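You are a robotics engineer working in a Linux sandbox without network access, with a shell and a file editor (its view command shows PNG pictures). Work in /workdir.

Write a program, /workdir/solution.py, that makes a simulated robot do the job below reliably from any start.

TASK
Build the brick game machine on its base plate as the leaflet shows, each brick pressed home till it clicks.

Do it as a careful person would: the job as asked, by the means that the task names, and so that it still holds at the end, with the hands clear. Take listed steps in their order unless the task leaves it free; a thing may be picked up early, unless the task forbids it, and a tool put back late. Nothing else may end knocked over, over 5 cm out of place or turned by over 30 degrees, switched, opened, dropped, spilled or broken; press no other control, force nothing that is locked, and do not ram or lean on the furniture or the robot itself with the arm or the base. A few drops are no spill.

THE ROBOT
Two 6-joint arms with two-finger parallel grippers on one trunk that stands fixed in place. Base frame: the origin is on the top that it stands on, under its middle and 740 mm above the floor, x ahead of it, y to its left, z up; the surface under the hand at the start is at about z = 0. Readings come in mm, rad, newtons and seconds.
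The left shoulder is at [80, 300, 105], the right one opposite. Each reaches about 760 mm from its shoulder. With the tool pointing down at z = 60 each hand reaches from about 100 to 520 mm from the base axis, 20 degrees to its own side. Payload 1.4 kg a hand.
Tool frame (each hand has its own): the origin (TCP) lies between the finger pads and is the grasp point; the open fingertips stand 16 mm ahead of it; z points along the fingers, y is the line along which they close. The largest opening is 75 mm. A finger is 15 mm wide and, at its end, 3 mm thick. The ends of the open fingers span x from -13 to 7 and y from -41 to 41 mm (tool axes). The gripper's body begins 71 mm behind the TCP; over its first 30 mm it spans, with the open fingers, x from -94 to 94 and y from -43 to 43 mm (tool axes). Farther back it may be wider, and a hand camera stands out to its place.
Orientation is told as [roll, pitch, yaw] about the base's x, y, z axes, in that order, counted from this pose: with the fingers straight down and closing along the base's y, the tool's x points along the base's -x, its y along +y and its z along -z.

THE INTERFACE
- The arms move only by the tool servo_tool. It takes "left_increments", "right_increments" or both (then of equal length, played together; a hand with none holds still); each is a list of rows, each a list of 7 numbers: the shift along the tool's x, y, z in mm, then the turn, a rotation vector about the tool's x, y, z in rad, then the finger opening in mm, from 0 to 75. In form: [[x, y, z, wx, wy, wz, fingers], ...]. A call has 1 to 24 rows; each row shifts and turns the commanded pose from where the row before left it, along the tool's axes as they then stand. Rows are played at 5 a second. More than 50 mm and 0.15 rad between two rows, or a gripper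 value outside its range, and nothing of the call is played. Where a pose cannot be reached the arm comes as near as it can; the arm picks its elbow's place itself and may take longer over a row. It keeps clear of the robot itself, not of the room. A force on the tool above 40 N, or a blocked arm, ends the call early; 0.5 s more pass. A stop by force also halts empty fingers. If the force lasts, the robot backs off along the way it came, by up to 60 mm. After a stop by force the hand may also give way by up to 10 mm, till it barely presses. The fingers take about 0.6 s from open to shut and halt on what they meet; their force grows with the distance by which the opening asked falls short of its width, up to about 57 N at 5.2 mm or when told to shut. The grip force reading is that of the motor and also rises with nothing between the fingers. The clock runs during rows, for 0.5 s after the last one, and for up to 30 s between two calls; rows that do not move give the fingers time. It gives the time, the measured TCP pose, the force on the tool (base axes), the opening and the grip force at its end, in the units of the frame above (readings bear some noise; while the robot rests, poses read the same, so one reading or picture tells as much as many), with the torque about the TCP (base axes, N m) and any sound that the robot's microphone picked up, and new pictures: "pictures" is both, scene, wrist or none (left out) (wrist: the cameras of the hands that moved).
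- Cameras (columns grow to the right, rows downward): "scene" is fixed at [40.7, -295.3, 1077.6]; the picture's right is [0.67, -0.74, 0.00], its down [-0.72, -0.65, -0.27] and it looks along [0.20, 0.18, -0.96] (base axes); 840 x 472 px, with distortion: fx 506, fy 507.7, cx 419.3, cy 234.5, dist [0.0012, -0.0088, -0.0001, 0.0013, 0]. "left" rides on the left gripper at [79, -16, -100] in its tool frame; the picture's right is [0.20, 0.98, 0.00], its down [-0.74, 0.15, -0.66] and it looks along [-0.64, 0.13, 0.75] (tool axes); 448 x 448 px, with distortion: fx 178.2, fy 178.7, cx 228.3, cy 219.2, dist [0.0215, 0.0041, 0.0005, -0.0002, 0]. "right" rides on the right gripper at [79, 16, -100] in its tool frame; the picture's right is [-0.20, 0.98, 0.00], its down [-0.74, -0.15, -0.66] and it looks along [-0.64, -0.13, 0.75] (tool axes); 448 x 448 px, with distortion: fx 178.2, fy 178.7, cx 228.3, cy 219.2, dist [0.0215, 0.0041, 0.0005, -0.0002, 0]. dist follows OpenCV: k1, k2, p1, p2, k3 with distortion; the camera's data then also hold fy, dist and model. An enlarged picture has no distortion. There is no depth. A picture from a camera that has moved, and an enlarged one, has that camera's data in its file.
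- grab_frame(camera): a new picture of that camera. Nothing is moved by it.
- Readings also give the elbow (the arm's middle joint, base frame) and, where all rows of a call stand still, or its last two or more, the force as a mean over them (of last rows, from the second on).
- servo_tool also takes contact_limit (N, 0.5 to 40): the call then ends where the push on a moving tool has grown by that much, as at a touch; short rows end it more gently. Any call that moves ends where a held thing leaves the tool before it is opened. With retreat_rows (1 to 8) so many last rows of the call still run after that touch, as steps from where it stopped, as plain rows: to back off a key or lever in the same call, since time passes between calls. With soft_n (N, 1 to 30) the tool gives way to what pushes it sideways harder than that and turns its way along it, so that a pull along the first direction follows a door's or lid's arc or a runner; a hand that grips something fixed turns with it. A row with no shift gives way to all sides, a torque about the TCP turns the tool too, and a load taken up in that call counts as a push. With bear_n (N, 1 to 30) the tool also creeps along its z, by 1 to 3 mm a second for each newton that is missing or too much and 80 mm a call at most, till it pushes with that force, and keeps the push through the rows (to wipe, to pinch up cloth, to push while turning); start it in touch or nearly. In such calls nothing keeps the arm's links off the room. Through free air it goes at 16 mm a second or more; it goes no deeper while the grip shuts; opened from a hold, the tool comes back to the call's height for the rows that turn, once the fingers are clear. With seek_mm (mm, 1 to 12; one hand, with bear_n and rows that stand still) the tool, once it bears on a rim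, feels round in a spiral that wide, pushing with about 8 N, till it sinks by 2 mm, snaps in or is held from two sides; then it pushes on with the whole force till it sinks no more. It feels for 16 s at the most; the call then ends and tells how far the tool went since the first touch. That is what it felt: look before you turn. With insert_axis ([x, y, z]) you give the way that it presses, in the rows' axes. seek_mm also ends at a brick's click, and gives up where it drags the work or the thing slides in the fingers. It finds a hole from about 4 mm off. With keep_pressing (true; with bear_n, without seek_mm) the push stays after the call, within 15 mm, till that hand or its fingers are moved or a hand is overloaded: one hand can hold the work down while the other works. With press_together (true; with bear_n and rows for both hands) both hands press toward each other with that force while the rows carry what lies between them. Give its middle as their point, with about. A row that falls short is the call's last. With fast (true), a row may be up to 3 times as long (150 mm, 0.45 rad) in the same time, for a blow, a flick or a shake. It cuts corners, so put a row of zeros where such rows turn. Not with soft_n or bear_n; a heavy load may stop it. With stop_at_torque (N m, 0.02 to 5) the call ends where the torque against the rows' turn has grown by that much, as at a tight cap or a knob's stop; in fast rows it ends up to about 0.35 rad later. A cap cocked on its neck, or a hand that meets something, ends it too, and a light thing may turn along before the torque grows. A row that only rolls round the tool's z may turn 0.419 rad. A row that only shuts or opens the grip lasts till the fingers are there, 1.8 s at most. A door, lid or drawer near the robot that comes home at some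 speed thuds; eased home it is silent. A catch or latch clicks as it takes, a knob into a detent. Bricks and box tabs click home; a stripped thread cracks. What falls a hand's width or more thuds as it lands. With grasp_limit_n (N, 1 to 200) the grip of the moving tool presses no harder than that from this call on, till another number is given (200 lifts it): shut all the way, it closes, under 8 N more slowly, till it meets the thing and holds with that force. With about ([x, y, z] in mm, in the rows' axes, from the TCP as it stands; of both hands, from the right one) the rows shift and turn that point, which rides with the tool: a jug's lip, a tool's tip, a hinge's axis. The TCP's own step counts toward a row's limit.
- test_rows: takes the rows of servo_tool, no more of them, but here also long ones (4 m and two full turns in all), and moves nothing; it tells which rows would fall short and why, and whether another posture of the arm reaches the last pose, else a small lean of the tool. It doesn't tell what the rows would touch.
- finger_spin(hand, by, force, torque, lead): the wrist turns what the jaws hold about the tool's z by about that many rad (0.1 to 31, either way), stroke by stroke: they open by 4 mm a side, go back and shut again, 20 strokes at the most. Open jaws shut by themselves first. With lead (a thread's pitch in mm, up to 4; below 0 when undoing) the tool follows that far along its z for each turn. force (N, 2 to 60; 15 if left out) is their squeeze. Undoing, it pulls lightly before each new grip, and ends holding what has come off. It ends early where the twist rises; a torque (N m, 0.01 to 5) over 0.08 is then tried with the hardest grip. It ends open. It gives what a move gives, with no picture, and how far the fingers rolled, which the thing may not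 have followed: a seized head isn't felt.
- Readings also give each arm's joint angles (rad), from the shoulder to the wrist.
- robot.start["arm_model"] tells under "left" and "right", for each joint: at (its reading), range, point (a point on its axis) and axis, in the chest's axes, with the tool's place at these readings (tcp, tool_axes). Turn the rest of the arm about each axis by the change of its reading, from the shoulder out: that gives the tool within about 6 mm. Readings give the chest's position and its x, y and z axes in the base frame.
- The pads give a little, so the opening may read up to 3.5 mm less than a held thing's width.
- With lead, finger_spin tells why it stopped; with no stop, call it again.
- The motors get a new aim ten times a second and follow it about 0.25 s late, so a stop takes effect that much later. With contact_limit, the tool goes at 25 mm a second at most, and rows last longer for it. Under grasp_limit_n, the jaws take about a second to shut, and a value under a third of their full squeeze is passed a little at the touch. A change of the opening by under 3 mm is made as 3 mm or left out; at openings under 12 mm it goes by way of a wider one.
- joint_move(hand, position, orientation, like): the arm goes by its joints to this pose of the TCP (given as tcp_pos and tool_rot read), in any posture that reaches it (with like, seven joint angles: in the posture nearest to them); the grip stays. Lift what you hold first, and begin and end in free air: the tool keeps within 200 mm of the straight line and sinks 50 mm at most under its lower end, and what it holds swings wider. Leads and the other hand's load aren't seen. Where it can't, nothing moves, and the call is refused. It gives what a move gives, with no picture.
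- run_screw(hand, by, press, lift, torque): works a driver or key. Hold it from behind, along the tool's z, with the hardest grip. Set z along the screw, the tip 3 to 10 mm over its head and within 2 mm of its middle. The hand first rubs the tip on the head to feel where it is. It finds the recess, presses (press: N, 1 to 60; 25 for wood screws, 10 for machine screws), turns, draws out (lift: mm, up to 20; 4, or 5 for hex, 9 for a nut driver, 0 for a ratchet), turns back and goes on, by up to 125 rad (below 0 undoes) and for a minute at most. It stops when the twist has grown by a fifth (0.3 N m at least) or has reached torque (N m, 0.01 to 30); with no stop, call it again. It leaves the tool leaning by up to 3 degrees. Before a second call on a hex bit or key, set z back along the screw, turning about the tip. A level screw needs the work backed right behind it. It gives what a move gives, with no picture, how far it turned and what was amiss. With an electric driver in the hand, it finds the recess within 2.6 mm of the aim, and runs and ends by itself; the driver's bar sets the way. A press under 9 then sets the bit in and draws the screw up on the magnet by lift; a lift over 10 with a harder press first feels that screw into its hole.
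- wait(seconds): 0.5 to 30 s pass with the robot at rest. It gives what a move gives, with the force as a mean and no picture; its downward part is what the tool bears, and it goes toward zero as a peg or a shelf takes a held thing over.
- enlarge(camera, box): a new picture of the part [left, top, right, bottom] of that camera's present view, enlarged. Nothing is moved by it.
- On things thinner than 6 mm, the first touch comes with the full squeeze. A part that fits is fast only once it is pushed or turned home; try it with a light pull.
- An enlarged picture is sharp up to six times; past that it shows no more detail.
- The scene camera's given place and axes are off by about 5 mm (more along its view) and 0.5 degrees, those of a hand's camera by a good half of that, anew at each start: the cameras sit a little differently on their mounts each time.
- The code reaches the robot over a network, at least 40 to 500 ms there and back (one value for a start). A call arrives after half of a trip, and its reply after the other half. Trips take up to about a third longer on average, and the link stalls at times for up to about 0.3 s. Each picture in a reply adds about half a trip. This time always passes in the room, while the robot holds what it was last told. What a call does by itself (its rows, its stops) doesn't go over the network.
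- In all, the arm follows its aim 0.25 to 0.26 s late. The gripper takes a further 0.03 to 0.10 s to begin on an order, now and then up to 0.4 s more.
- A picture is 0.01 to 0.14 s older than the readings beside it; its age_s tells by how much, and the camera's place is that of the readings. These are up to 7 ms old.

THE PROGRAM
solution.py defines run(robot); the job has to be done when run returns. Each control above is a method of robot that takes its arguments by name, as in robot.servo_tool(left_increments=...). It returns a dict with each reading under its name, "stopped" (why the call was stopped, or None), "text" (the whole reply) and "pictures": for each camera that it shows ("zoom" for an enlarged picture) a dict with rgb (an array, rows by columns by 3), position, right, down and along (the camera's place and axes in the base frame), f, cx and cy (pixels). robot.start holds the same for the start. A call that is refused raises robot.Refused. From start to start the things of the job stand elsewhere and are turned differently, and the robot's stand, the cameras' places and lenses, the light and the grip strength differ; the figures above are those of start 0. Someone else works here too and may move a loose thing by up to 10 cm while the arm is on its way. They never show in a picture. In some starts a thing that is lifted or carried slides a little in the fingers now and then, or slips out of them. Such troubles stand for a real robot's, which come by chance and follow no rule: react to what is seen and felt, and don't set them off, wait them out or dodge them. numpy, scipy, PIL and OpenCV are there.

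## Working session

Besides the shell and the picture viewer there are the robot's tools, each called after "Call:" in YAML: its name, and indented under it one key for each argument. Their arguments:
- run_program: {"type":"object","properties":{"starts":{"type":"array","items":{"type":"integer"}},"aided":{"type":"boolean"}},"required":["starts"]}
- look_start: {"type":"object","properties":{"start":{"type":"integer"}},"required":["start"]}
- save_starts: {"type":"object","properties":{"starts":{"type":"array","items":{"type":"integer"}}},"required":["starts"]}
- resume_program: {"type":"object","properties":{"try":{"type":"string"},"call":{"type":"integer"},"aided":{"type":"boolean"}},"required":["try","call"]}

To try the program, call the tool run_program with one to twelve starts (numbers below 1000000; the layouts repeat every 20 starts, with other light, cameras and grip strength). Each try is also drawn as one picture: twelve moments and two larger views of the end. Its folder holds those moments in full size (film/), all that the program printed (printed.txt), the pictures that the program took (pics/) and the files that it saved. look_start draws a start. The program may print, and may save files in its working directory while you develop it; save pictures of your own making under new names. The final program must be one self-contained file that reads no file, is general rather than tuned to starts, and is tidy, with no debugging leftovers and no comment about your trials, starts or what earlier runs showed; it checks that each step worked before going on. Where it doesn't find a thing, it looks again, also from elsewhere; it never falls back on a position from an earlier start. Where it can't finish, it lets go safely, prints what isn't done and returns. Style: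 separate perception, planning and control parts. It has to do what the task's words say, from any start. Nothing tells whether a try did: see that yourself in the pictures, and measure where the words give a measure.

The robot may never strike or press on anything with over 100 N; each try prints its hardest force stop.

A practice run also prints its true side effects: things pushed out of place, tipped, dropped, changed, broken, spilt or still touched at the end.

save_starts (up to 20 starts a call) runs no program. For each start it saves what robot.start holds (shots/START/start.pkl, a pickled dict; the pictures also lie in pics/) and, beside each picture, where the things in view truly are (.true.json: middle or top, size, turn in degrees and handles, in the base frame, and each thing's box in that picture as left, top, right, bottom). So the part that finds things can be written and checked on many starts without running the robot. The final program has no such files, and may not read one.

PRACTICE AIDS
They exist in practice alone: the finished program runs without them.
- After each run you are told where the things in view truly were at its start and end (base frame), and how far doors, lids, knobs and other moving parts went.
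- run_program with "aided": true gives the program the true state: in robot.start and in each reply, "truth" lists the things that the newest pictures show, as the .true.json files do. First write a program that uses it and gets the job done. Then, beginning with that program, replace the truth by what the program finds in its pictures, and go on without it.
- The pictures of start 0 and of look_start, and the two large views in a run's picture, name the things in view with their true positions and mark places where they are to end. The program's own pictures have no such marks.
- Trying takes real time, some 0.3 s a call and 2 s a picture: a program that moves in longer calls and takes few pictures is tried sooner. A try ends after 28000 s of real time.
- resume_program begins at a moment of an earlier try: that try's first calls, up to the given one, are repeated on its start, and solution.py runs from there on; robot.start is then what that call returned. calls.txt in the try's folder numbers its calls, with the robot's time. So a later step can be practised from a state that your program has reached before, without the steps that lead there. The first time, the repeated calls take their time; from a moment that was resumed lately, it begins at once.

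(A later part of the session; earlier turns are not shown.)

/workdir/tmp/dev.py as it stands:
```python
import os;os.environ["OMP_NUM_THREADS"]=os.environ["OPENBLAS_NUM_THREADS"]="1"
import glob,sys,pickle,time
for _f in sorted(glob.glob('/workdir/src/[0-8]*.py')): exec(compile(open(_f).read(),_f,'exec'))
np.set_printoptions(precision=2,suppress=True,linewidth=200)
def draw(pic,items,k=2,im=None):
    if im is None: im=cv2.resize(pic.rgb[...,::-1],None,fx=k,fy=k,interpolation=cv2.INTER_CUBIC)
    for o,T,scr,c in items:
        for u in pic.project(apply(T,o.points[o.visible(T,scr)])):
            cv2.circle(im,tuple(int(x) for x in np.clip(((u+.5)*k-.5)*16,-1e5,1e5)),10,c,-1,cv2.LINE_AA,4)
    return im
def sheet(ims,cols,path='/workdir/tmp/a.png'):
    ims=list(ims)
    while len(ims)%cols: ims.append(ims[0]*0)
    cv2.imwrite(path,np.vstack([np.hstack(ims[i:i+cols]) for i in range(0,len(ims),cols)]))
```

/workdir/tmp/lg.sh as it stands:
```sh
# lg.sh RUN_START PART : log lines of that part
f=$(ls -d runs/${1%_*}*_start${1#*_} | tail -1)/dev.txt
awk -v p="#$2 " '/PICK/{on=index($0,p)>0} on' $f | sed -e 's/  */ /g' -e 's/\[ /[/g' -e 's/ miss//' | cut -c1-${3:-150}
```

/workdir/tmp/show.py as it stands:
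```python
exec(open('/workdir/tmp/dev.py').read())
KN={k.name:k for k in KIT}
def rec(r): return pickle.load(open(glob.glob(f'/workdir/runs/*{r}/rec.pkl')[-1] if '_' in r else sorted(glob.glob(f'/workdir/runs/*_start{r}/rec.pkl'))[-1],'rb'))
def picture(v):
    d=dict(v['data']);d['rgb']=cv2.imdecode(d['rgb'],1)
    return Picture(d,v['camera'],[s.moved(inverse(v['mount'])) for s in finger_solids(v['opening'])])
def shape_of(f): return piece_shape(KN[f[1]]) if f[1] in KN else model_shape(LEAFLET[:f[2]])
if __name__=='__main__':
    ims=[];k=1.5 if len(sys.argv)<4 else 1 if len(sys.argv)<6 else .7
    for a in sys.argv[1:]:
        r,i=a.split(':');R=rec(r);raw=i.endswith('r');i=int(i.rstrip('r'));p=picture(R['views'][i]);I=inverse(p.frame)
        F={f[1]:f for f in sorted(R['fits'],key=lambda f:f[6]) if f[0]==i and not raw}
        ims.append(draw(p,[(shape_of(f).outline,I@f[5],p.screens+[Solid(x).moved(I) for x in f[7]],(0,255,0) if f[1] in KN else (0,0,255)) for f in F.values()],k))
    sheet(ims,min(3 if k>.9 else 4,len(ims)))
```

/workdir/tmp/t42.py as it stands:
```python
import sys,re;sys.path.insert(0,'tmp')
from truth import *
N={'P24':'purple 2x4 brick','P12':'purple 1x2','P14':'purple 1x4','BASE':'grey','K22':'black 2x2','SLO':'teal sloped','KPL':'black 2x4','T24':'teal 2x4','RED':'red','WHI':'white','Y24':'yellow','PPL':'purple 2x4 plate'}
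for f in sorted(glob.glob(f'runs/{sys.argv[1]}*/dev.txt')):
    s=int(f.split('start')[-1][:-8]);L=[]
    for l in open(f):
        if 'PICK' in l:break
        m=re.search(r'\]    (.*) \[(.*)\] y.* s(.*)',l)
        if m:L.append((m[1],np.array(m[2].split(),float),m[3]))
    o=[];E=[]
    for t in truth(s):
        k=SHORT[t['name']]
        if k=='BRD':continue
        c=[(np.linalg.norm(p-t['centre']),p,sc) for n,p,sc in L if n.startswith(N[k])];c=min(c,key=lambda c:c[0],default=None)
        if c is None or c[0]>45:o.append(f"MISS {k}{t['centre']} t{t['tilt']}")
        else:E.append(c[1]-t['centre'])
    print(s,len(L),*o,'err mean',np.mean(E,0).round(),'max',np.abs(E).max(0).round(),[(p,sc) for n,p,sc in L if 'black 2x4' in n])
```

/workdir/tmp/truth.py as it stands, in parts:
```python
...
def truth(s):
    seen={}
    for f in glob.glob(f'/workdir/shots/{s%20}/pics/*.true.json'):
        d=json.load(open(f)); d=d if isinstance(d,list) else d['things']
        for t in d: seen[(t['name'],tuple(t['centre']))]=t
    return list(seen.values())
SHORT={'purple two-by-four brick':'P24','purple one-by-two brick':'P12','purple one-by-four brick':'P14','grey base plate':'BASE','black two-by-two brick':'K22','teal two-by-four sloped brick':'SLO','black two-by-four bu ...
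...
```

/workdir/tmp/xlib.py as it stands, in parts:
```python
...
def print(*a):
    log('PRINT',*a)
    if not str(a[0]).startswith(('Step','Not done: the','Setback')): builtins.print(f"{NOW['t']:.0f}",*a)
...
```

```bash
cd /workdir && python3 tmp/t42.py 034 | cut -c1-150; grep -h offsets runs/034*/dev.txt | cut -c1-220; cat tmp/truth.py; python3 - <<'E'
import sys;sys.path.insert(0,'tmp')
from truth import *
for s in range(20):
    for t in truth(s):
        c=t['centre'];d=np.hypot(c[0]-80,abs(c[1])-300)
        if d<140 or np.hypot(c[0],c[1])<130: print(s,SHORT[t['name']],c,round(d),t['tilt'])
E
```

```text
260 18 err mean [-7.  2. -1.] max [11.  5.  3.] [(array([ 382., -102.,   14.]), '0.78')]
263 18 err mean [ 0. -0. -0.] max [4. 3. 3.] [(array([ 402., -181.,   12.]), '0.84')]
264 18 err mean [20.  7. -1.] max [33. 15.  5.] [(array([ 414., -453.,   16.]), '0.79')]
265 18 err mean [12.  0.  0.] max [16.  2.  8.] [(array([349., -66.,  13.]), '0.94')]
270 18 err mean [ -1. -10.  -1.] max [ 8. 16.  5.] [(array([ 436., -375.,   11.]), '0.95')]
271 18 err mean [-8. -5. -0.] max [23. 11.  3.] [(array([ 322., -209.,   14.]), '0.83')]
272 18 err mean [ 3.  8. -0.] max [14. 15.  3.] [(array([ 486., -392.,   11.]), '0.96')]
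274 18 err mean [-5.  0. -0.] max [7. 3. 5.] [(array([ 474., -466.,   11.]), '0.89')]
275 18 err mean [-4. 17. -2.] max [23. 30.  6.] [(array([ 365., -159.,   11.]), '0.73')]
276 24 MISS BASE[265.0, -69.0, 14.0] t0 MISS P24[398.0, 352.0, 17.0] t22 MISS P24[465.0, 215.0, 21.0] t0 MISS P12[161.0, -268.0, 17.0] t18 MISS P24[40
277 18 err mean [-0.  4. -0.] max [2. 8. 4.] [(array([ 336., -370.,   14.]), '0.91')]
279 18 err mean [-0. -1. -0.] max [3. 4. 3.] [(array([ 463., -264.,   14.]), '0.86')]
[185 c98 v41] board [ 217.5 -613.5] offsets [array([-11.67, -13.64,   0.79,  52.47,   5.21,  53.79]), array([ -6.81,  -5.82,  -8.03,  28.02, -33.4 ,  -1.29])]
[197 c95 v39] board [ 235.5 -403.5] offsets [array([ -5.75,  -2.32, -17.65,  18.67,   5.88,  30.72]), array([ 19.32,  -7.99,  -8.02, -11.31,  44.28,   5.47])]
[227 c103 v44] board [ 238.5 -607.5] offsets [array([-33.51,  -4.94, -12.83, -11.49,  -1.83,  14.81]), array([ 32.26, -12.55, -15.56, -85.12,   7.99,  15.31])]
[176 c95 v40] board [ 187.5 -316.5] offsets [array([ -3.22,  -2.84, -23.5 , -38.95,  -6.62, -12.24]), array([-12.81,   6.54, -31.08, -29.06, -39.01, -56.78])]
[179 c91 v39] board [ 220.5 -529.5] offsets [array([ 23.64,  -2.37, -11.17, -29.97,   4.38,  50.33]), array([ -6.88,  -1.41, -16.48,  32.13,  47.5 , -94.73])]
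[222 c97 v41] board [ 214.5 -523.5] offsets [array([ 41.25, -13.6 ,  -8.92, -10.87,  46.57,   2.11]), array([-32.57,  -5.63,   1.35,  62.01,  -0.83,  51.22])]
[160 c92 v38] board [ 220.5 -505.5] offsets [array([-41.77,   3.4 , -10.37,  57.21, -11.73, -26.35]), array([ 38.82,  -0.39, -21.17, -30.93,  20.  ,  14.02])]
[171 c100 v43] board [ 226.5 -625.5] offsets [array([  6.91,   5.58, -18.2 ,  27.54,  38.81,   1.19]), array([ -1.89,  -2.39, -13.27,  27.03,   1.09,   1.24])]
[207 c96 v39] board [ 217.5 -394.5] offsets [array([-41.22,  -0.36,  -0.99,  77.38,  59.65, -13.24]), array([ 54.17, -10.26, -10.36, -52.37,  -7.2 ,   1.02])]
[191 c103 v43] board [ 289.5 -421.5] offsets [array([-132.34,  -13.45,    4.66,  -38.29,   21.3 ,  -56.47]), array([138.88,  -0.02, -21.67,  -7.38,  24.12, -15.14])]
[170 c98 v42] board [ 223.5 -610.5] offsets [array([ -4.67,   5.16, -24.18,  25.51,   1.74, -47.69]), array([ -9.53,  -7.54, -11.44,   4.53, -32.35,  28.53])]
[167 c97 v41] board [ 223.5 -418.5] offsets [array([ -1.71, -12.14,  -0.28,  -6.93, -19.5 , -54.28]), array([-0.45, -7.89, -9.62, 13.77, 18.6 , 15.5 ])]
import json,glob,numpy as np
def truth(s):
    seen={}
    for f in glob.glob(f'/workdir/shots/{s%20}/pics/*.true.json'):
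        d=json.load(open(f)); d=d if isinstance(d,list) else d['things']
        for t in d: seen[(t['name'],tuple(t['centre']))]=t
    return list(seen.values())
SHORT={'purple two-by-four brick':'P24','purple one-by-two brick':'P12','purple one-by-four brick':'P14','grey base plate':'BASE','black two-by-two brick':'K22','teal two-by-four sloped brick':'SLO','black two-by-four building plate':'KPL','teal two-by-four brick':'T24','red round brick':'RED','white one-by-two building plate':'WHI','yellow two-by-four brick':'Y24','purple two-by-four building plate':'PPL','beige project board':'BRD'}
if __name__=='__main__':
    for s in range(20):
        print(s,' '.join(f"{SHORT[t['name']]}({t['centre'][0]:.0f},{t['centre'][1]:.0f}{',t%d'%t['tilt'] if t['tilt'] else ''})" for t in truth(s)))
4 P12 [94.0, -429.0, 12.0] 130 0
4 P12 [135.0, -310.0, 12.0] 56 0
4 RED [113.0, -54.0, 12.0] 248 0
5 P12 [98.0, -48.0, 12.0] 253 0
6 RED [161.0, -235.0, 8.0] 104 90
6 WHI [196.0, 225.0, 14.0] 138 0
8 P12 [177.0, -350.0, 12.0] 109 0
8 P24 [213.0, 286.0, 16.0] 134 18
8 WHI [187.0, -256.0, 5.0] 116 0
11 RED [187.0, -228.0, 12.0] 129 0
12 P14 [146.0, -349.0, 12.0] 82 0
12 RED [144.0, 189.0, 12.0] 128 0
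13 P12 [215.0, -273.0, 17.0] 138 22
14 WHI [150.0, -291.0, 5.0] 71 0
15 RED [141.0, 232.0, 12.0] 91 0
16 P12 [211.0, -308.0, 21.0] 131 0
16 P12 [161.0, -268.0, 17.0] 87 18
18 P14 [184.0, -303.0, 21.0] 104 0
19 RED [114.0, 186.0, 12.0] 119 0
```

```bash
cd /workdir && sh tmp/lg.sh 034_274 12 230 | grep -v "found \[\]" | grep -v "allows False" | head -24; echo; sh tmp/lg.sh 034_260 6 200 | grep -v "found \[\]" | head -40
```

```text
[1135 c984 v296] PICK #12 white 1x2 plate [145. -290. 8.] y11 t1 s0.84 right own 3 cost 25.5 facing 3 pitch 0.52 studs False skew 0.35 [310. -20. 9.]
[1139 c986 v297] found ['white 1x2 plate [144. -291. 8.] y11 t1 s0.76']
[1149 c997 v299] grasp err [0.72 -0.1 -1.09 2.16 6.07 2.1 ] pulses 1 s0.64
[1150 c998 v299] STOPPED stopped in row 2 (right hand): the force on the tool passed its limit at 40 N (the readings are from after the stop); the commanded pose is now the measured one ['stops so far: 1, the hardest at 40 N', 'st
[1150 c998 v299] PRINT Setback: the right arm was stopped: stopped in row 2 (right hand): the force on the tool passed its limit at 40 N (the readings are from after the stop); the commanded pose is now the measured one
[1175 c1014 v299] allows True
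[1175 c1014 v299] PICK #12 white 1x2 plate [145. -291. 8.] y11 t2 s0.84 right own 2 cost 27.7 facing 3 pitch 0.52 studs False skew 0.35 [310. -20. 9.]
[1179 c1016 v300] found ['white 1x2 plate [118. -272. 10.] y14 t1 s0.54']
[1179 c1016 v300] look_around
[1182 c1018 v301] found ['teal 2x4 brick [390. -313. 19.] y3 t0 s0.64']
[1186 c1019 v301] SHORT ["right hand out of reach, approached as far as the arm can: row 12 (row 12: the arm would meet the robot's body; short by 4.0 mm and 0.052 rad)"] ['travel', '_go', 'follow']
[1189 c1022 v301] SHORT ["right hand out of reach, approached as far as the arm can: row 4 (row 4: the arm would meet the robot's body; short by 10.0 mm and 0.105 rad)"] ['travel', '_go', 'follow']
[1192 c1025 v301] SHORT ["right hand out of reach, approached as far as the arm can: row 3 (row 3: the arm would meet the robot's body; short by 9.0 mm and 0.105 rad)"] ['travel', '_go', 'follow']
[1194 c1027 v301] PRINT Setback: the right arm finds no way
[1194 c1027 v301] search_table
[1280 c1080 v325] found ['white 1x2 plate [549. -44. 13.] y72 t125 s0.45']
[1280 c1080 v325] found ['white 1x2 plate [117. -271. 7.] y14 t0 s0.77']
[1280 c1080 v325] found ['white 1x2 plate [119. -271. 6.] y14 t0 s0.46']
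[1280 c1080 v325] found ['white 1x2 plate [559. -6. 8.] y29 t44 s0.51']
[1280 c1080 v325] found ['white 1x2 plate [118. -278. 8.] y15 t1 s0.68']
[1314 c1094 v325] search_table
[1397 c1144 v349] found ['white 1x2 plate [119. -272. 7.] y14 t0 s0.54']
[1397 c1144 v349] found ['white 1x2 plate [554. 3. 10.] y139 t45 s0.49']
[1431 c1158 v349] search_table

[521 c354 v114] PICK #6 purple 1x2 brick [194. -287. 10.] y-95 t89 s0.82 right own 8 cost 26.7 facing 1 pitch 1.05 studs False skew 0.35 [270. 120. 9.]
[524 c356 v115] found ['purple 1x2 brick [193. -287. 9.] y-95 t90 s0.89']
[535 c367 v117] grasp err [0.68 -1.01 -0.31 0.96 -0.04 0.26] pulses 5 s0.59
[537 c368 v117] PRINT Setback: the fingers closed to 34 mm on the purple 1x2 brick
[554 c376 v117] allows True
[554 c376 v117] PICK #6 purple 1x2 brick [194. -287. 9.] y-95 t89 s0.82 right own 7 cost 28.3 facing 1 pitch 1.05 studs False skew 0.35 [270. 120. 9.]
[558 c378 v118] found ['purple 1x2 brick [193. -287. 9.] y-96 t90 s0.88']
[564 c382 v118] SHORT ["right hand out of reach, approached as far as the arm can: row 1 (row 1: the arm would meet the robot's body; short by 4.0 mm and 0.0 rad)"] ['pick_up', 'close_in', 'slide']
[568 c388 v120] grasp err [0.08 -0.68 0.3 1.5 0.45 0.4 ] pulses 3 s0.60
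[569 c389 v120] PRINT Setback: the fingers closed to 35 mm on the purple 1x2 brick
[586 c397 v120] allows True
[586 c397 v120] PICK #6 purple 1x2 brick [193. -286. 9.] y-96 t90 s0.82 right own 6 cost 31.8 facing 1 pitch 1.05 studs False skew 0.35 [270. 120. 9.]
[589 c399 v121] found ['purple 1x2 brick [193. -288. 9.] y-97 t90 s0.89']
[596 c406 v123] grasp err [0.2 -0.82 -0.97 0.94 0.18 0.31] pulses 1 s0.57
[598 c407 v123] PRINT Setback: the fingers closed to 34 mm on the purple 1x2 brick
[614 c415 v123] allows False
[615 c417 v123] allows True
[615 c417 v123] PICK #6 purple 1x2 brick [192. -287. 9.] y-97 t89 s0.82 right own 5 cost 37.7 facing 1 pitch 1.05 studs False skew 0.35 [270. 120. 9.]
[619 c419 v124] found ['purple 1x2 brick [192. -288. 8.] y-97 t90 s0.85']
[624 c423 v124] SHORT ["right hand out of reach, approached as far as the arm can: row 1 (row 1: the arm would meet the robot's body; short by 5.0 mm and 0.017 rad)"] ['pick_up', 'close_in', 'slide']
[626 c426 v125] SHORT ["right hand out of reach, approached as far as the arm can: row 1 (row 1: the arm would meet the robot's body; short by 7.0 mm and 0.017 rad)"] ['align', 'nudge', '<lambda>']
[628 c429 v126] grasp err [0.35 -0.5 -0.56 0.97 0.84 -0.2 ] pulses 2 s0.62
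[630 c430 v126] PRINT Setback: the fingers closed to 34 mm on the purple 1x2 brick
[647 c438 v126] allows False
[648 c440 v126] allows False
[649 c442 v126] allows True
[649 c442 v126] PICK #6 purple 1x2 brick [192. -288. 9.] y-98 t89 s0.82 right own 4 cost 45.8 facing 1 pitch 1.05 studs False skew 0.35 [270. 120. 9.]
[652 c444 v127] found ['purple 1x2 brick [191. -289. 9.] y-98 t90 s0.87']
[656 c448 v127] SHORT ["right hand out of reach, approached as far as the arm can: row 1 (row 1: the arm would meet the robot's body; short by 5.0 mm and 0.0 rad)"] ['pick_up', 'close_in', 'slide']
[658 c451 v128] SHORT ["right hand out of reach, approached as far as the arm can: row 1 (row 1: the arm would meet the robot's body; short by 10.0 mm and 0.017 rad)"] ['align', 'nudge', '<lambda>']
[660 c454 v129] grasp err [0.1 1.28 -0.11 1.33 0.76 0.73] pulses 2 s0.61
[662 c455 v129] PRINT Setback: the fingers closed to 35 mm on the purple 1x2 brick
[678 c463 v129] allows False
[679 c465 v129] allows False
[680 c467 v129] allows True
[680 c467 v129] PICK #6 purple 1x2 brick [191. -289. 9.] y-98 t90 s0.82 right own 4 cost 56.0 facing 1 pitch 1.05 studs False skew 0.35 [270. 120. 9.]
[683 c469 v130] found ['purple 1x2 brick [192. -289. 9.] y-98 t90 s0.89']
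[692 c478 v132] grasp err [-0.5 0.13 0.57 0.95 0.15 0.46] pulses 3 s0.62
[693 c479 v132] PRINT Setback: the fingers closed to 35 mm on the purple 1x2 brick
[709 c487 v132] allows False
```

```bash
cd /workdir && sh tmp/lg.sh 034_277 4 200 | grep -v "found \[\]" | grep -v "grasp err\|held\| land \| push "| head -40
```

```text
[428 c315 v99] PICK #4 black 2x2 brick [314. -108. 21.] y33 t180 s0.77 right own 150 cost 21.2 facing 1 pitch -2.62 studs False skew 0.00 [304. 70. 25.]
[457 c317 v100] found ['black 2x2 brick [315. -112. 20.] y33 t180 s0.82']
[482 c338 v103] found ['black 2x2 brick [308. 80. 27.] y150 t90 s0.83']
[482 c338 v103] PICK #4 black 2x2 brick [308. 80. 27.] y150 t90 s0.83 left own 182 cost 11.5 facing 3 pitch -1.05 studs False skew 0.00 [290. -60. 9.]
[530 c369 v109] found ['black 2x2 brick [290. -59. 26.] y54 t1 s0.76']
[530 c369 v109] PICK #4 black 2x2 brick [290. -59. 26.] y54 t1 s0.76 right own 141 cost 1.5 facing 0 pitch -0.15 studs False skew 0.00 None
[537 c373 v110] found ['black 2x2 brick [289. -57. 22.] y54 t179 s0.76']
[537 c373 v110] PRINT Setback: the black 2x2 brick does not lie as it was seen before
[537 c373 v110] PICK #4 black 2x2 brick [289. -57. 22.] y54 t179 s0.76 left own 200 cost 21.4 facing 0 pitch 2.27 studs False skew 0.00 [316. 90. 25.]
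[576 c378 v111] found ['black 2x2 brick [287. -59. 25.] y54 t1 s0.81']
[576 c378 v111] PRINT Setback: the black 2x2 brick does not lie as it was seen before
[576 c378 v111] PICK #4 black 2x2 brick [287. -59. 25.] y54 t1 s0.81 right own 163 cost 1.7 facing 3 pitch -0.15 studs False skew 0.00 None
[586 c383 v112] found ['black 2x2 brick [289. -57. 22.] y54 t179 s0.73']
[586 c383 v112] PRINT Setback: the black 2x2 brick does not lie as it was seen before
[586 c383 v112] PICK #4 black 2x2 brick [289. -57. 22.] y54 t179 s0.73 left own 80 cost 21.4 facing 3 pitch 2.27 studs False skew 0.00 [316. 90. 25.]
[620 c388 v113] found ['black 2x2 brick [289. -58. 26.] y54 t1 s0.79', 'black 2x4 plate [536. -232. 15.] y88 t1 s0.54', 'black 2x4 plate [552. -161. 8.] y66 t16 s0.53']
[620 c388 v113] PRINT Setback: the black 2x2 brick does not lie as it was seen before
[620 c388 v113] PICK #4 black 2x2 brick [289. -58. 26.] y54 t1 s0.79 right own 155 cost 1.7 facing 1 pitch -0.15 studs False skew 0.00 None
[632 c393 v114] found ['black 2x2 brick [288. -56. 22.] y54 t180 s0.76']
[632 c393 v114] PRINT Setback: the black 2x2 brick does not lie as it was seen before
[632 c393 v114] PICK #4 black 2x2 brick [288. -56. 22.] y54 t180 s0.76 left own 193 cost 21.5 facing 2 pitch -2.44 studs False skew 0.00 [284. -50. 25.]
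[669 c398 v115] found ['black 2x2 brick [287. -59. 21.] y54 t178 s0.77']
[695 c421 v119] found ['black 2x2 brick [286. -56. 26.] y28 t90 s0.90']
[695 c421 v119] PICK #4 black 2x2 brick [286. -56. 26.] y28 t90 s0.90 right own 173 cost 11.8 facing 3 pitch -1.05 studs False skew 0.00 [310. 80. 9.]
[738 c447 v123] found ['black 2x2 brick [312. 76. 23.] y-4 t1 s0.92']
[738 c447 v123] PICK #4 black 2x2 brick [312. 76. 23.] y-4 t1 s0.92 right own 118 cost 2.1 facing 0 pitch -0.15 studs False skew 0.00 None
[743 c449 v124] found ['black 2x2 brick [310. 75. 22.] y86 t0 s0.86']
[756 c461 v127] appro 0 [-7.73 -2.53 24.58 -0.84 1.61 0.34] 0.66 0.80 F [7.9 2.4 1.8] W [356.3 -229.3 34.6] [-0. -0.2] d0.0
[772 c479 v133] HEARD click | ['push', 'press']
[780 c488 v135] SEATED black 2x2 brick
[780 c488 v135] PRINT Step 3: the black 2x2 brick is on
```

```bash
cd /workdir && python3 tmp/show.py 277:109r 277:110r 277:111r 277:112r 277:113r 277:115r 277:100r 260:117 2>&1 | tail -3; sh tmp/lg.sh 034_260 11 130 | sed -n '1,40p'
```

```text
[1298 c966 v232] PICK #11 black 2x4 plate [382. -102. 15.] y93 t1 s0.78 right own 189 cost 3.5 facing 3 pitch -0.15 studs False sk
[1301 c968 v233] found ['black 2x4 plate [382. -102. 13.] y92 t1 s0.87']
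[1314 c980 v235] grasp err [-1.8 -0.81 -0.14 -0.41 0.09 0.26] pulses 2 s0.68
[1318 c984 v236] held 62.7 0.66 [-0.04 1.09 0.12 0.61 0.29 -0.19]
[1321 c986 v237] appro 0 [-3.22 5.7 22.36 1.05 0.48 -0.58] 0.60 0.66 F [-4.3 -0.4 -3.2] W [275.5 -234.5 73.4] [-0.1 -0.2] d0.0
[1328 c993 v238] land 0 [-0.3 4.93 5.7 -1.26 -0.52 0.49] 0.62 0.67 F [-2.1 0.7 0.1] W [274.5 -235.5 73.4] [0.1 -0.5] d-0.2
[1329 c995 v239] land 0 [0.27 -2.48 8.33 -2.21 -0.5 -0.28] 0.61 0.66 F [1.5 1.7 2. ] W [274.2 -235.2 73.3] [-0.1 -0.3] d0.2
[1331 c997 v240] land 0 [-0.17 -1.04 7.5 -1.64 -0.59 0.06] 0.61 0.69 F [1.9 1.4 2.3] W [275. -234.6 73.3] [-0.2 -0.1] d0.0
[1332 c999 v241] land 0 [0.05 -0.92 7.49 -1.53 -0.58 -0.27] 0.59 0.66 F [0.6 0.7 0.9] W [275.1 -234.9 73.3] [-0.1 -0.2] d0.1
[1334 c1001 v242] land 0 [-0.04 -0.6 7.48 -1.59 -0.37 -0.37] 0.59 0.68 F [-0.3 1.3 0.4] W [275. -234.8 73.3] [-0.1 -0.1] d0.1
[1336 c1003 v243] land 0 [-0.07 0.85 3.64 -0.96 -0.58 0.31] 0.63 0.68 F [-3.9 1. 5. ] W [275.1 -235.1 72.6] [-0.1 -0.4] d-0.3
[1338 c1005 v244] push 3.5 [-0.05 0.92 3.7 -0.98 -0.52 0.3 ] 0.63 0.68 F [-6. 0.3 6.5] W [275. -234.8 72.5] [-0.1 -0.5] d-0.3
[1340 c1007 v245] push 9.0 [-0.07 0.88 3.72 -0.76 -0.38 0.15] 0.61 0.67 F [-4.2 -0.2 11.4] W [274.7 -234.7 72.1] [-0.2 -0.4] d-0.2
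[1342 c1009 v246] push 12.0 [-0.11 0.93 3.8 -0.18 -0.46 -0.02] 0.59 0.66 F [-3.2 1.5 13.6] W [274.6 -234.7 71.9] [-0.2 -0.5] d-0.1
[1344 c1011 v247] push 15.0 [-0.09 0.92 3.82 -0.35 -0.32 0.19] 0.63 0.67 F [-5.1 1. 16.5] W [274.3 -234.9 71.3] [-0.3 -0.7] d-0.2
[1346 c1013 v247] offset [0. -0.15] after [-0.05 1.18]
[1346 c1014 v248] land 0 [-0.1 0.34 9.7 -1.34 -0.38 -0.39] 0.59 0.69 F [3.6 0.9 0.4] W [275.4 -234.8 73.2] [-0.1 -0.2] d0.6
[1348 c1016 v249] land 0 [-0.16 0.58 7.58 -0.76 -0.27 -0.49] 0.58 0.68 F [-1. -0.3 0.4] W [274.2 -234.8 73.3] [-0.1 -0.4] d0.6
[1349 c1018 v250] land 0 [-0.25 0.49 7.55 -0.82 -0.39 0.1 ] 0.59 0.67 F [-1.2 1.2 -0.1] W [274.6 -235.7 73.3] [0.1 -0.4] d0.5
[1351 c1020 v251] land 0 [0. -1.53 7.52 -1.14 -0.38 -0.05] 0.58 0.67 F [0. -0.5 0. ] W [274.4 -235.7 73.3] [0.1 -0.4] d0.6
[1352 c1022 v252] land 0 [-0.41 -0.84 7.55 -0.93 -0.39 0.03] 0.59 0.67 F [0.3 1.5 0.3] W [275.3 -235. 73.2] [-0.1 -0.2] d0.5
[1354 c1024 v253] land 0 [-0.5 1. 3.94 -0.29 -0.44 0.52] 0.61 0.67 F [-3.1 -0.2 2.4] W [275.9 -235.1 73. ] [-0.1 -0.4] d0.1
[1356 c1025 v253] offset [0. -0.15] after [-0.05 1.18]
[1356 c1026 v254] land 0 [-0.52 0.1 9.89 -1.52 -0.2 -0.09] 0.57 0.66 F [4.8 3.2 1.8] W [275.9 -235. 73.1] [-0.1 -0.2] d0.6
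[1357 c1028 v255] land 0 [0.18 -1.73 7.65 -1.38 -0.39 -0.04] 0.57 0.67 F [0. 1.1 1.3] W [274.9 -235.6 73. ] [0. -0.4] d0.6
[1359 c1030 v256] land 0 [0.14 -1.05 7.66 -1.21 -0.54 0.11] 0.60 0.67 F [0.2 2.1 1.2] W [275.8 -235.6 73. ] [0.1 -0.2] d0.6
[1360 c1032 v257] land 0 [0.07 -0.41 7.66 -1.01 -0.35 -0.13] 0.57 0.67 F [0.7 0.6 0.9] W [276. -235.5 73. ] [0.1 -0.2] d0.5
[1364 c1036 v258] land 0 [0.04 1.35 4.1 -0.48 -0.48 0.57] 0.60 0.67 F [-5.7 -1.5 5.6] W [276.1 -235.2 72.5] [0.1 -0.4] d0.2
[1366 c1037 v258] offset [0. -0.15] after [-0.05 1.18]
[1366 c1038 v259] land 0 [0.03 0.55 9.74 -1.39 -0.32 -0.19] 0.62 0.67 F [4.2 1.9 0.4] W [276.2 -235.3 73.2] [0.1 -0.2] d0.6
[1368 c1040 v260] land 0 [-0.12 0.74 6.95 -0.62 -0.37 0.05] 0.56 0.66 F [0.2 1.6 1.1] W [275.3 -235.7 73.3] [0.1 -0.3] d0.5
[1369 c1042 v261] land 0 [-0.06 -0.18 6.92 -0.84 -0.56 0.24] 0.59 0.67 F [0.5 2.3 0.2] W [275.3 -235.7 73.4] [0. -0.3] d0.5
[1371 c1044 v262] land 0 [-0.1 1.42 4.07 -0.59 -0.38 0.61] 0.63 0.67 F [-4.6 -0.2 4. ] W [275.5 -235.8 72.8] [0.1 -0.6] d0.1
[1373 c1045 v262] offset [0. -0.15] after [-0.05 1.18]
[1373 c1046 v263] land 0 [-0.31 0.54 9.91 -1.43 -0.31 -0.08] 0.59 0.67 F [4. 1.3 0.6] W [275.6 -235.7 73.3] [0.2 -0.4] d0.5
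[1374 c1048 v264] land 0 [-0.04 -0.74 6.98 -1.02 -0.41 -0.21] 0.59 0.67 F [1.3 2.6 1.6] W [275.3 -235.8 73.2] [0.1 -0.4] d0.6
[1376 c1050 v265] land 0 [-0.04 1.21 4.02 -0.46 -0.48 0.3 ] 0.63 0.67 F [-4.7 0.8 5.3] W [276. -235.9 73. ] [0.1 -0.6] d0.1
[1378 c1051 v265] offset [0. -0.15] after [-0.05 1.18]
[1378 c1052 v266] land 0 [-0.03 0.43 9.33 -1.31 -0.48 -0.33] 0.60 0.67 F [4.8 2.2 1. ] W [275.8 -235.7 73.1] [0.1 -0.4] d0.5
[1379 c1054 v267] land 0 [-0.02 0.09 7.08 -0.8 -0.44 -0.28] 0.58 0.68 F [2.1 0.6 2.1] W [275.8 -235.2 73.3] [0.1 -0.3] d0.5
```

View /workdir/tmp/a.png

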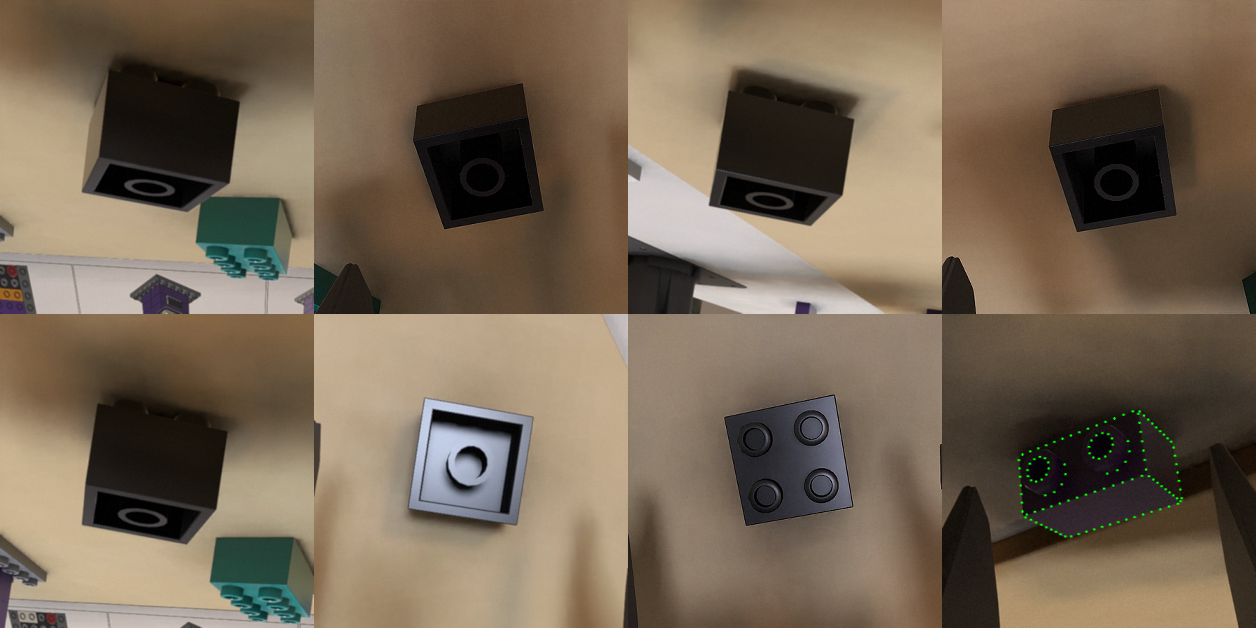

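```bash
cd /workdir && cat src/35_find.py; sed -n 1,62p src/20_kit.py; python3 tmp/truth.py | grep -o ',t[0-9]*' | sort | uniq -c | tr '\n' ' '
```

```text
# =============================================================================
# Perception: finding the board and the things on the table
# =============================================================================

def chroma(picture):
    """Logarithms of brightness, of red over green and of blue over green."""
    red, green, blue = np.log(picture.smooth + 8).transpose(2, 0, 1)
    return green, red - green, blue - green


def morph(mask, operation, width):
    if width > 25:
        small = cv2.resize(np.float32(mask), None, fx=0.5, fy=0.5, interpolation=cv2.INTER_AREA) > 0.4
        return cv2.resize(np.float32(morph(small, operation, width / 2)), mask.shape[::-1]) > 0.5
    disc = cv2.getStructuringElement(cv2.MORPH_ELLIPSE, (max(3, int(width) | 1),) * 2)
    return cv2.morphologyEx(mask.astype(np.uint8), operation, disc) > 0


def colour_masks(picture, hidden, scale):
    """Where each colour shows. Neutral pieces stand out from table and board by their shade or their studs."""
    light, red, blue = chroma(picture)
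    tint = red + 0.52 * blue - 0.045
    tint -= np.median(np.append(tint[np.abs(tint) < 0.14], 0))
    yellow = (blue < -0.62) & (red < 0.75)
    rosy = (tint > 0.13) & ~morph(yellow, cv2.MORPH_DILATE, 2 * scale)
    purple = morph(morph(rosy & (blue > 0.45 * red), cv2.MORPH_OPEN, 3), cv2.MORPH_DILATE, 30 * scale)
    purple &= rosy & ((red < 0.75) | (blue > 0.45 * red))
    masks = {"purple": purple, "red": rosy & ~purple, "teal": (tint < -0.13) & (red < 0.05), "yellow": yellow}
    masks = {colour: morph(morph(mask, cv2.MORPH_OPEN, 3), cv2.MORPH_CLOSE, 6 * scale) for colour, mask in masks.items()}
    vivid = np.any(list(masks.values()), 0)
    rough = cv2.morphologyEx(light, cv2.MORPH_GRADIENT, np.ones((max(3, int(2 * scale)),) * 2)) > 0.16
    bright = light > np.percentile(light, 50)
    dimness = np.median(light[bright]) - light
    cool = red - blue < np.percentile((red - blue)[bright], 85) - 0.22
    free = ~morph(vivid, cv2.MORPH_DILATE, 4 * scale) & ~hidden
    for colour, shade in (("black", dimness > 1.05), ("white", False), ("grey", cool & (dimness > 0.2))):
        solid = morph(morph((rough | shade) & free, cv2.MORPH_CLOSE, 12 * scale), cv2.MORPH_OPEN, 8 * scale)
        masks[colour] = morph(solid, cv2.MORPH_ERODE, 2 * scale) & ~vivid
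    masks["grey"] = morph(morph(masks["grey"], cv2.MORPH_CLOSE, 20 * scale), cv2.MORPH_OPEN, 14 * scale)
    return masks


def find_board(pictures, plate, cell=3.0):
    """The board's rectangle around the base plate, placed where the colour turns warmest across its edges."""
    corner = np.array([0.0, -900.0])
    grid = np.moveaxis(np.mgrid[0:700 / cell, 0:1800 / cell], 0, -1) * cell + corner
    grid = np.dstack([grid, np.full(grid.shape[:2], BOARD_HEIGHT)])
    votes = np.zeros(grid.shape[:2], np.float32)
    for picture in pictures:
        light, red, blue = chroma(picture)
        plain = (light > np.median(light) - 0.4) & (np.abs(red + 0.52 * blue) < 0.2) & (blue > -0.55)
        pixels = picture.project(apply(inverse(picture.frame), grid))
        weight = np.float32(picture.contains(pixels) & (sample(np.float32(plain), pixels) > 0.5))
        warmth = sample(red - blue, pixels) * weight
        votes += warmth - weight * cv2.blur(warmth, (11, 11)) / (cv2.blur(weight, (11, 11)) + 1e-6)
    shape = np.pad(np.ones(np.round(BOARD_SIZE / cell).astype(int), np.float32), 6)
    match = cv2.matchTemplate(votes, shape - cv2.blur(shape, (11, 11)), cv2.TM_CCORR)
    lows = corner + (np.indices(match.shape).reshape(2, -1).T + 5.5) * cell
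    around_plate = (np.abs(lows + BOARD_SIZE / 2 - plate.centre[:2]) < BOARD_SIZE * [0.5, 0.25]).all(1)
    low = lows[np.where(around_plate, match.ravel(), -np.inf).argmax()]
    return Board(low, low + BOARD_SIZE)


class Finder:
    """Finds things in a picture: patches of colour suggest poses, and the edges decide among them."""

    def __init__(self, picture, board, obstacles=()):
        self.picture, self.board, self.to_camera = picture, board, inverse(picture.frame)
        coarse = np.moveaxis(np.mgrid[2:picture.size[1]:4, 2:picture.size[0]:4][::-1], 0, -1)
        ground = apply(self.to_camera, picture.on_level(coarse.reshape(-1, 2), 0))
        screens = picture.screens + [solid.moved(self.to_camera) for solid in obstacles]
        shadows = [solid.blocks(ground, ORIGIN, 2) for solid in screens]
        self.screens = [solid for solid, shadow in zip(screens, shadows) if shadow.any()]
        hidden = np.any(shadows, 0) | (norm(ground) > 700)
        self.hidden = cv2.resize(np.uint8(hidden).reshape(coarse.shape[:2]), picture.size) > 0
        self.masks = colour_masks(picture, self.hidden, self.scale(picture.on_level(picture.size / 2, BOARD_HEIGHT)))

    def scale(self, point):
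        return self.picture.f / np.clip(apply(self.to_camera, point)[2], 60, 600)

    def pixels(self, frame, points):
        return self.picture.project(apply(self.to_camera @ frame, points))

    def silhouette(self, thing, margin=0):
        image = np.zeros(self.hidden.shape, np.uint8)
        for corners in thing.shape.lumps:
            cv2.fillConvexPoly(image, cv2.convexHull(np.int32(self.pixels(thing.frame, corners) * 4)), 1, shift=2)
        return morph(image, cv2.MORPH_DILATE, 2 * margin * self.scale(thing.centre)) if margin else image > 0

    def mask(self, shape):
        return np.any([self.masks[part.kind.colour] for part in shape.parts], 0) & ~self.hidden

    def find(self, shapes, about=None):
        """All things of these shapes, which share their colours; about limits the heading."""
        left, found = self.mask(shapes[0]), []
        while True:
            count, labels, stats, _ = cv2.connectedComponentsWithStats(np.uint8(morph(left, cv2.MORPH_OPEN, 5)))
            if count == 1:
                return found
            index = 1 + stats[1:, cv2.CC_STAT_AREA].argmax()
            patch = labels == index
            thing = self._identify(shapes, patch, about)
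            if thing and self.silhouette(thing).sum() < 0.7 * patch.sum():
                thing = self._identify(shapes, patch & self.silhouette(thing, 5), about) or thing
                thing.score -= 0.15 * self._cut_off(patch)
            if thing is None:
                left &= ~patch
            else:
                found.append(thing)
                left &= ~self.silhouette(thing, 2.5)

    def _cut_off(self, patch):
        return np.pad(self.hidden[1:-1, 1:-1], 1, constant_values=True)[morph(patch, cv2.MORPH_DILATE, 3)].any()

    def _guesses(self, shapes, middle, about):
        """Ways that a thing may rest with its centre at the pixel."""
        for shape in shapes:
            supports = self.board.supports(self.picture.on_level(middle, 15)) if self.board else [(BOARD_HEIGHT, ORIGIN)]
            for rest, (level, lean) in itertools.product(shape.rests, supports):
                place = shift(self.picture.on_level(middle, level + rest.height)) @ turn(lean)
                for angle in rest.headings if about is None else about + np.arange(-0.7, 0.75, 0.1):
                    yield shape, rest, level, place @ turn(Z * angle) @ rest.frame

    def _ranked(self, shapes, patch, middle, about):
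        """The guesses, each slid to where it covers the patch best; the best of each sort comes first."""
        shrink = min(1.0, 28 / np.sqrt(patch.sum()))
        left, top, width, height = cv2.boundingRect(np.uint8(patch))
        border = 30 if self._cut_off(patch) else 7
        origin = np.array([left, top]) * shrink - border
        worth = cv2.warpAffine(np.float32(np.where(patch, 1, self.hidden - 1.0)), np.c_[np.eye(2) * shrink, -origin],
                               (int(width * shrink) + 2 * border, int(height * shrink) + 2 * border))
        best = {}
        for shape, rest, level, frame in self._guesses(shapes, middle, about):
            hull = cv2.convexHull(np.float32(self.pixels(frame, shape.extremes) * shrink))[:, 0]
            size = np.ptp(hull, axis=0).astype(int)[::-1] + 2
            if (size > worth.shape).any():
                continue
            stencil = cv2.fillConvexPoly(np.zeros(size, np.float32), np.int32((hull - hull.min(0)) * 4), 1, shift=2)
            _, gain, _, at = cv2.minMaxLoc(cv2.matchTemplate(worth, stencil, cv2.TM_CCORR))
            centre = apply(frame, shape.centre)
            slid = self.picture.on_level(middle + (at + origin - hull.min(0)) / shrink, centre[2])
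            sort = shape, id(rest), level, rest.headings[-1] > 4 and frame[1, 0] + frame[1, 2] > 0
            if gain > best.get(sort, (0,))[0]:
                best[sort] = gain, shape, rest, level, shift(slid - centre) @ frame
        ranked = sorted(best.values(), key=lambda entry: -entry[0] * (1 - entry[2].rarity / 2))
        return [entry[1:] for entry in ranked[:8] if entry[0] > 0.75 * ranked[0][0]]

    def _identify(self, shapes, patch, about):
        spots = self.picture.on_level(np.argwhere(patch)[:, ::-1], 15)
        areas = apply(self.to_camera, spots)[:, 2] ** 3 / self.picture.f ** 2 / self.picture.frame[2, 3]
        place = areas @ spots / areas.sum()
        if not 110 < areas.sum() < 60000 or place[0] < 0 or self.board and self.board.before_leaflet(place) < 0:
            return None
        things = []
        for shape, rest, level, frame in self._ranked(shapes, patch, self.pixels(pose(), place), about):
            tilt = 0.05 if self.board is None else 0.12 if 0 < level < BOARD_HEIGHT else 0.012
            covariance = spread([3, 3, 2 if self.board else 12], [tilt, tilt, 0.1], shape.centre, frame[:3, :3].T)
            fit = Fitter(self.picture, shape.outline, self.screens).fit(self.to_camera @ frame, covariance, 2)
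            thing = Thing(shape, self.picture.frame @ fit.frame)
            inside, around = self.silhouette(thing), self.silhouette(thing, 5)
            overlap = (inside & patch).sum() / max(1, ((inside | patch & around) & ~self.hidden).sum())
            in_view = self.picture.contains(self.pixels(thing.frame, shape.extremes)).mean()
            in_view *= 1 - (around & self.hidden).sum() / max(1, around.sum())
            off_rest = norm((thing.frame - frame)[2] @ np.c_[np.eye(4, 3) * 0.5 / (tilt + 0.05), [*shape.centre / 5, 1 / 5]])
            if rest.rarity == 0:
                studs = 0.15 * ((fit.score if fit.rim_score is None else fit.rim_score) - 0.7)
            else:
                studs = 0 if fit.rim_score is None else 0.3 * (min(fit.rim_score, 0.6) - 0.3)
            thing.score = (overlap + fit.score) / 2 + studs - rest.rarity / 2 - 0.04 * off_rest ** 2 * bool(self.board)
            thing.notes = overlap, fit.score, fit.rim_score, in_view, level
            if overlap > 0.45 and fit.score > 0.3 and self._shade_suits(shape.kind.colour, inside, around):
                things.append((thing.score - rest.rarity / 2 - 0.1 * (1 - in_view), thing, 1 - in_view))
        _, thing, unseen = max(things, key=lambda entry: entry[0], default=(0, None, 0))
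        if thing:
            thing.score -= unseen * (0.3 if thing.kind is BASE_PLATE else 0.7)
        return thing

    def _shade_suits(self, colour, inside, around):
        light = self.picture.smooth[..., 1]
        return colour != "white" or np.percentile(light[inside], 75) > 0.75 * np.median(light[around & ~inside])


# =============================================================================
# The kit and the leaflet
# =============================================================================

PITCH = 16.0
BRICK_HEIGHT = 19.2
PLATE_HEIGHT = 6.4
SLOPE_LIP = 6.9
SIDE_PLAY = 0.3
STUD_HEIGHT = 4.05
STUD_RADIUS = 4.7
HOLE_RADIUS = 2.88
STUD_CAPTURE = 0.85
BOARD_HEIGHT = 9.0
BOARD_SIZE = np.array([300.0, 800.0])


class Kind:
    """A sort of piece. Its frame lies in the middle of its foot, x along it and z up."""

    def __init__(self, name, colour, length, width, height, form="box"):
        self.name, self.colour, self.height, self.form = name, colour, height, form
        self.look = colour, length, width, form
        self.half = np.array([length, width]) * PITCH / 2 - SIDE_PLAY
        a, b = self.half
        corners = box([-a, -b, 0], [a, b, height])
        self.studs = np.array([[(i - (length - 1) / 2) * PITCH, (j - (width - 1) / 2) * PITCH, height]
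                               for i in range(length) for j in range(width)])
        self.symmetry = 4 if length == width else 2
        if form == "slope":
            profile = [(-b, 0), (-b, SLOPE_LIP), (0, height), (b, height), (b, 0)]
            corners = [(x, y, z) for x in (-a, a) for y, z in profile]
            self.studs = self.studs[self.studs[:, 1] > 0]
            self.symmetry = 1
        elif form == "round":
            corners = np.concatenate([ring(24) * (a - 0.15) + level * Z for level in (0, height)])
            self.symmetry = 24
        self.solid = Solid(corners)
        self.centre = height / 2 * Z
        stud_tops = self.studs[:, None] + ring(8) * (STUD_RADIUS - 0.5) + STUD_HEIGHT * Z
        self.extremes = np.r_[self.solid.corners, stud_tops.reshape(-1, 3)]


BASE_PLATE = Kind("grey base plate", "grey", 6, 6, PLATE_HEIGHT)
PURPLE_2X4 = Kind("purple 2x4 brick", "purple", 4, 2, BRICK_HEIGHT)
PURPLE_1X4 = Kind("purple 1x4 brick", "purple", 4, 1, BRICK_HEIGHT)
PURPLE_1X2 = Kind("purple 1x2 brick", "purple", 2, 1, BRICK_HEIGHT)
PURPLE_PLATE = Kind("purple 2x4 plate", "purple", 4, 2, PLATE_HEIGHT)
BLACK_2X2 = Kind("black 2x2 brick", "black", 2, 2, BRICK_HEIGHT)
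BLACK_PLATE = Kind("black 2x4 plate", "black", 4, 2, PLATE_HEIGHT)
TEAL_2X4 = Kind("teal 2x4 brick", "teal", 4, 2, BRICK_HEIGHT)
TEAL_SLOPE = Kind("teal sloped brick", "teal", 4, 2, BRICK_HEIGHT, "slope")
YELLOW_2X4 = Kind("yellow 2x4 brick", "yellow", 4, 2, BRICK_HEIGHT)
WHITE_PLATE = Kind("white 1x2 plate", "white", 2, 1, PLATE_HEIGHT)
RED_ROUND = Kind("red round brick", "red", 1, 1, BRICK_HEIGHT, "round")


@dataclass(eq=False)
class Part:
    """A piece at its place in the frame of the base plate."""
      1 ,t1       3 ,t11       4 ,t12       3 ,t13       3 ,t14       3 ,t15       2 ,t17       2 ,t18       2 ,t19       2 ,t21       3 ,t22       2 ,t23       1 ,t24       1 ,t25       1 ,t9       9 ,t90 
```

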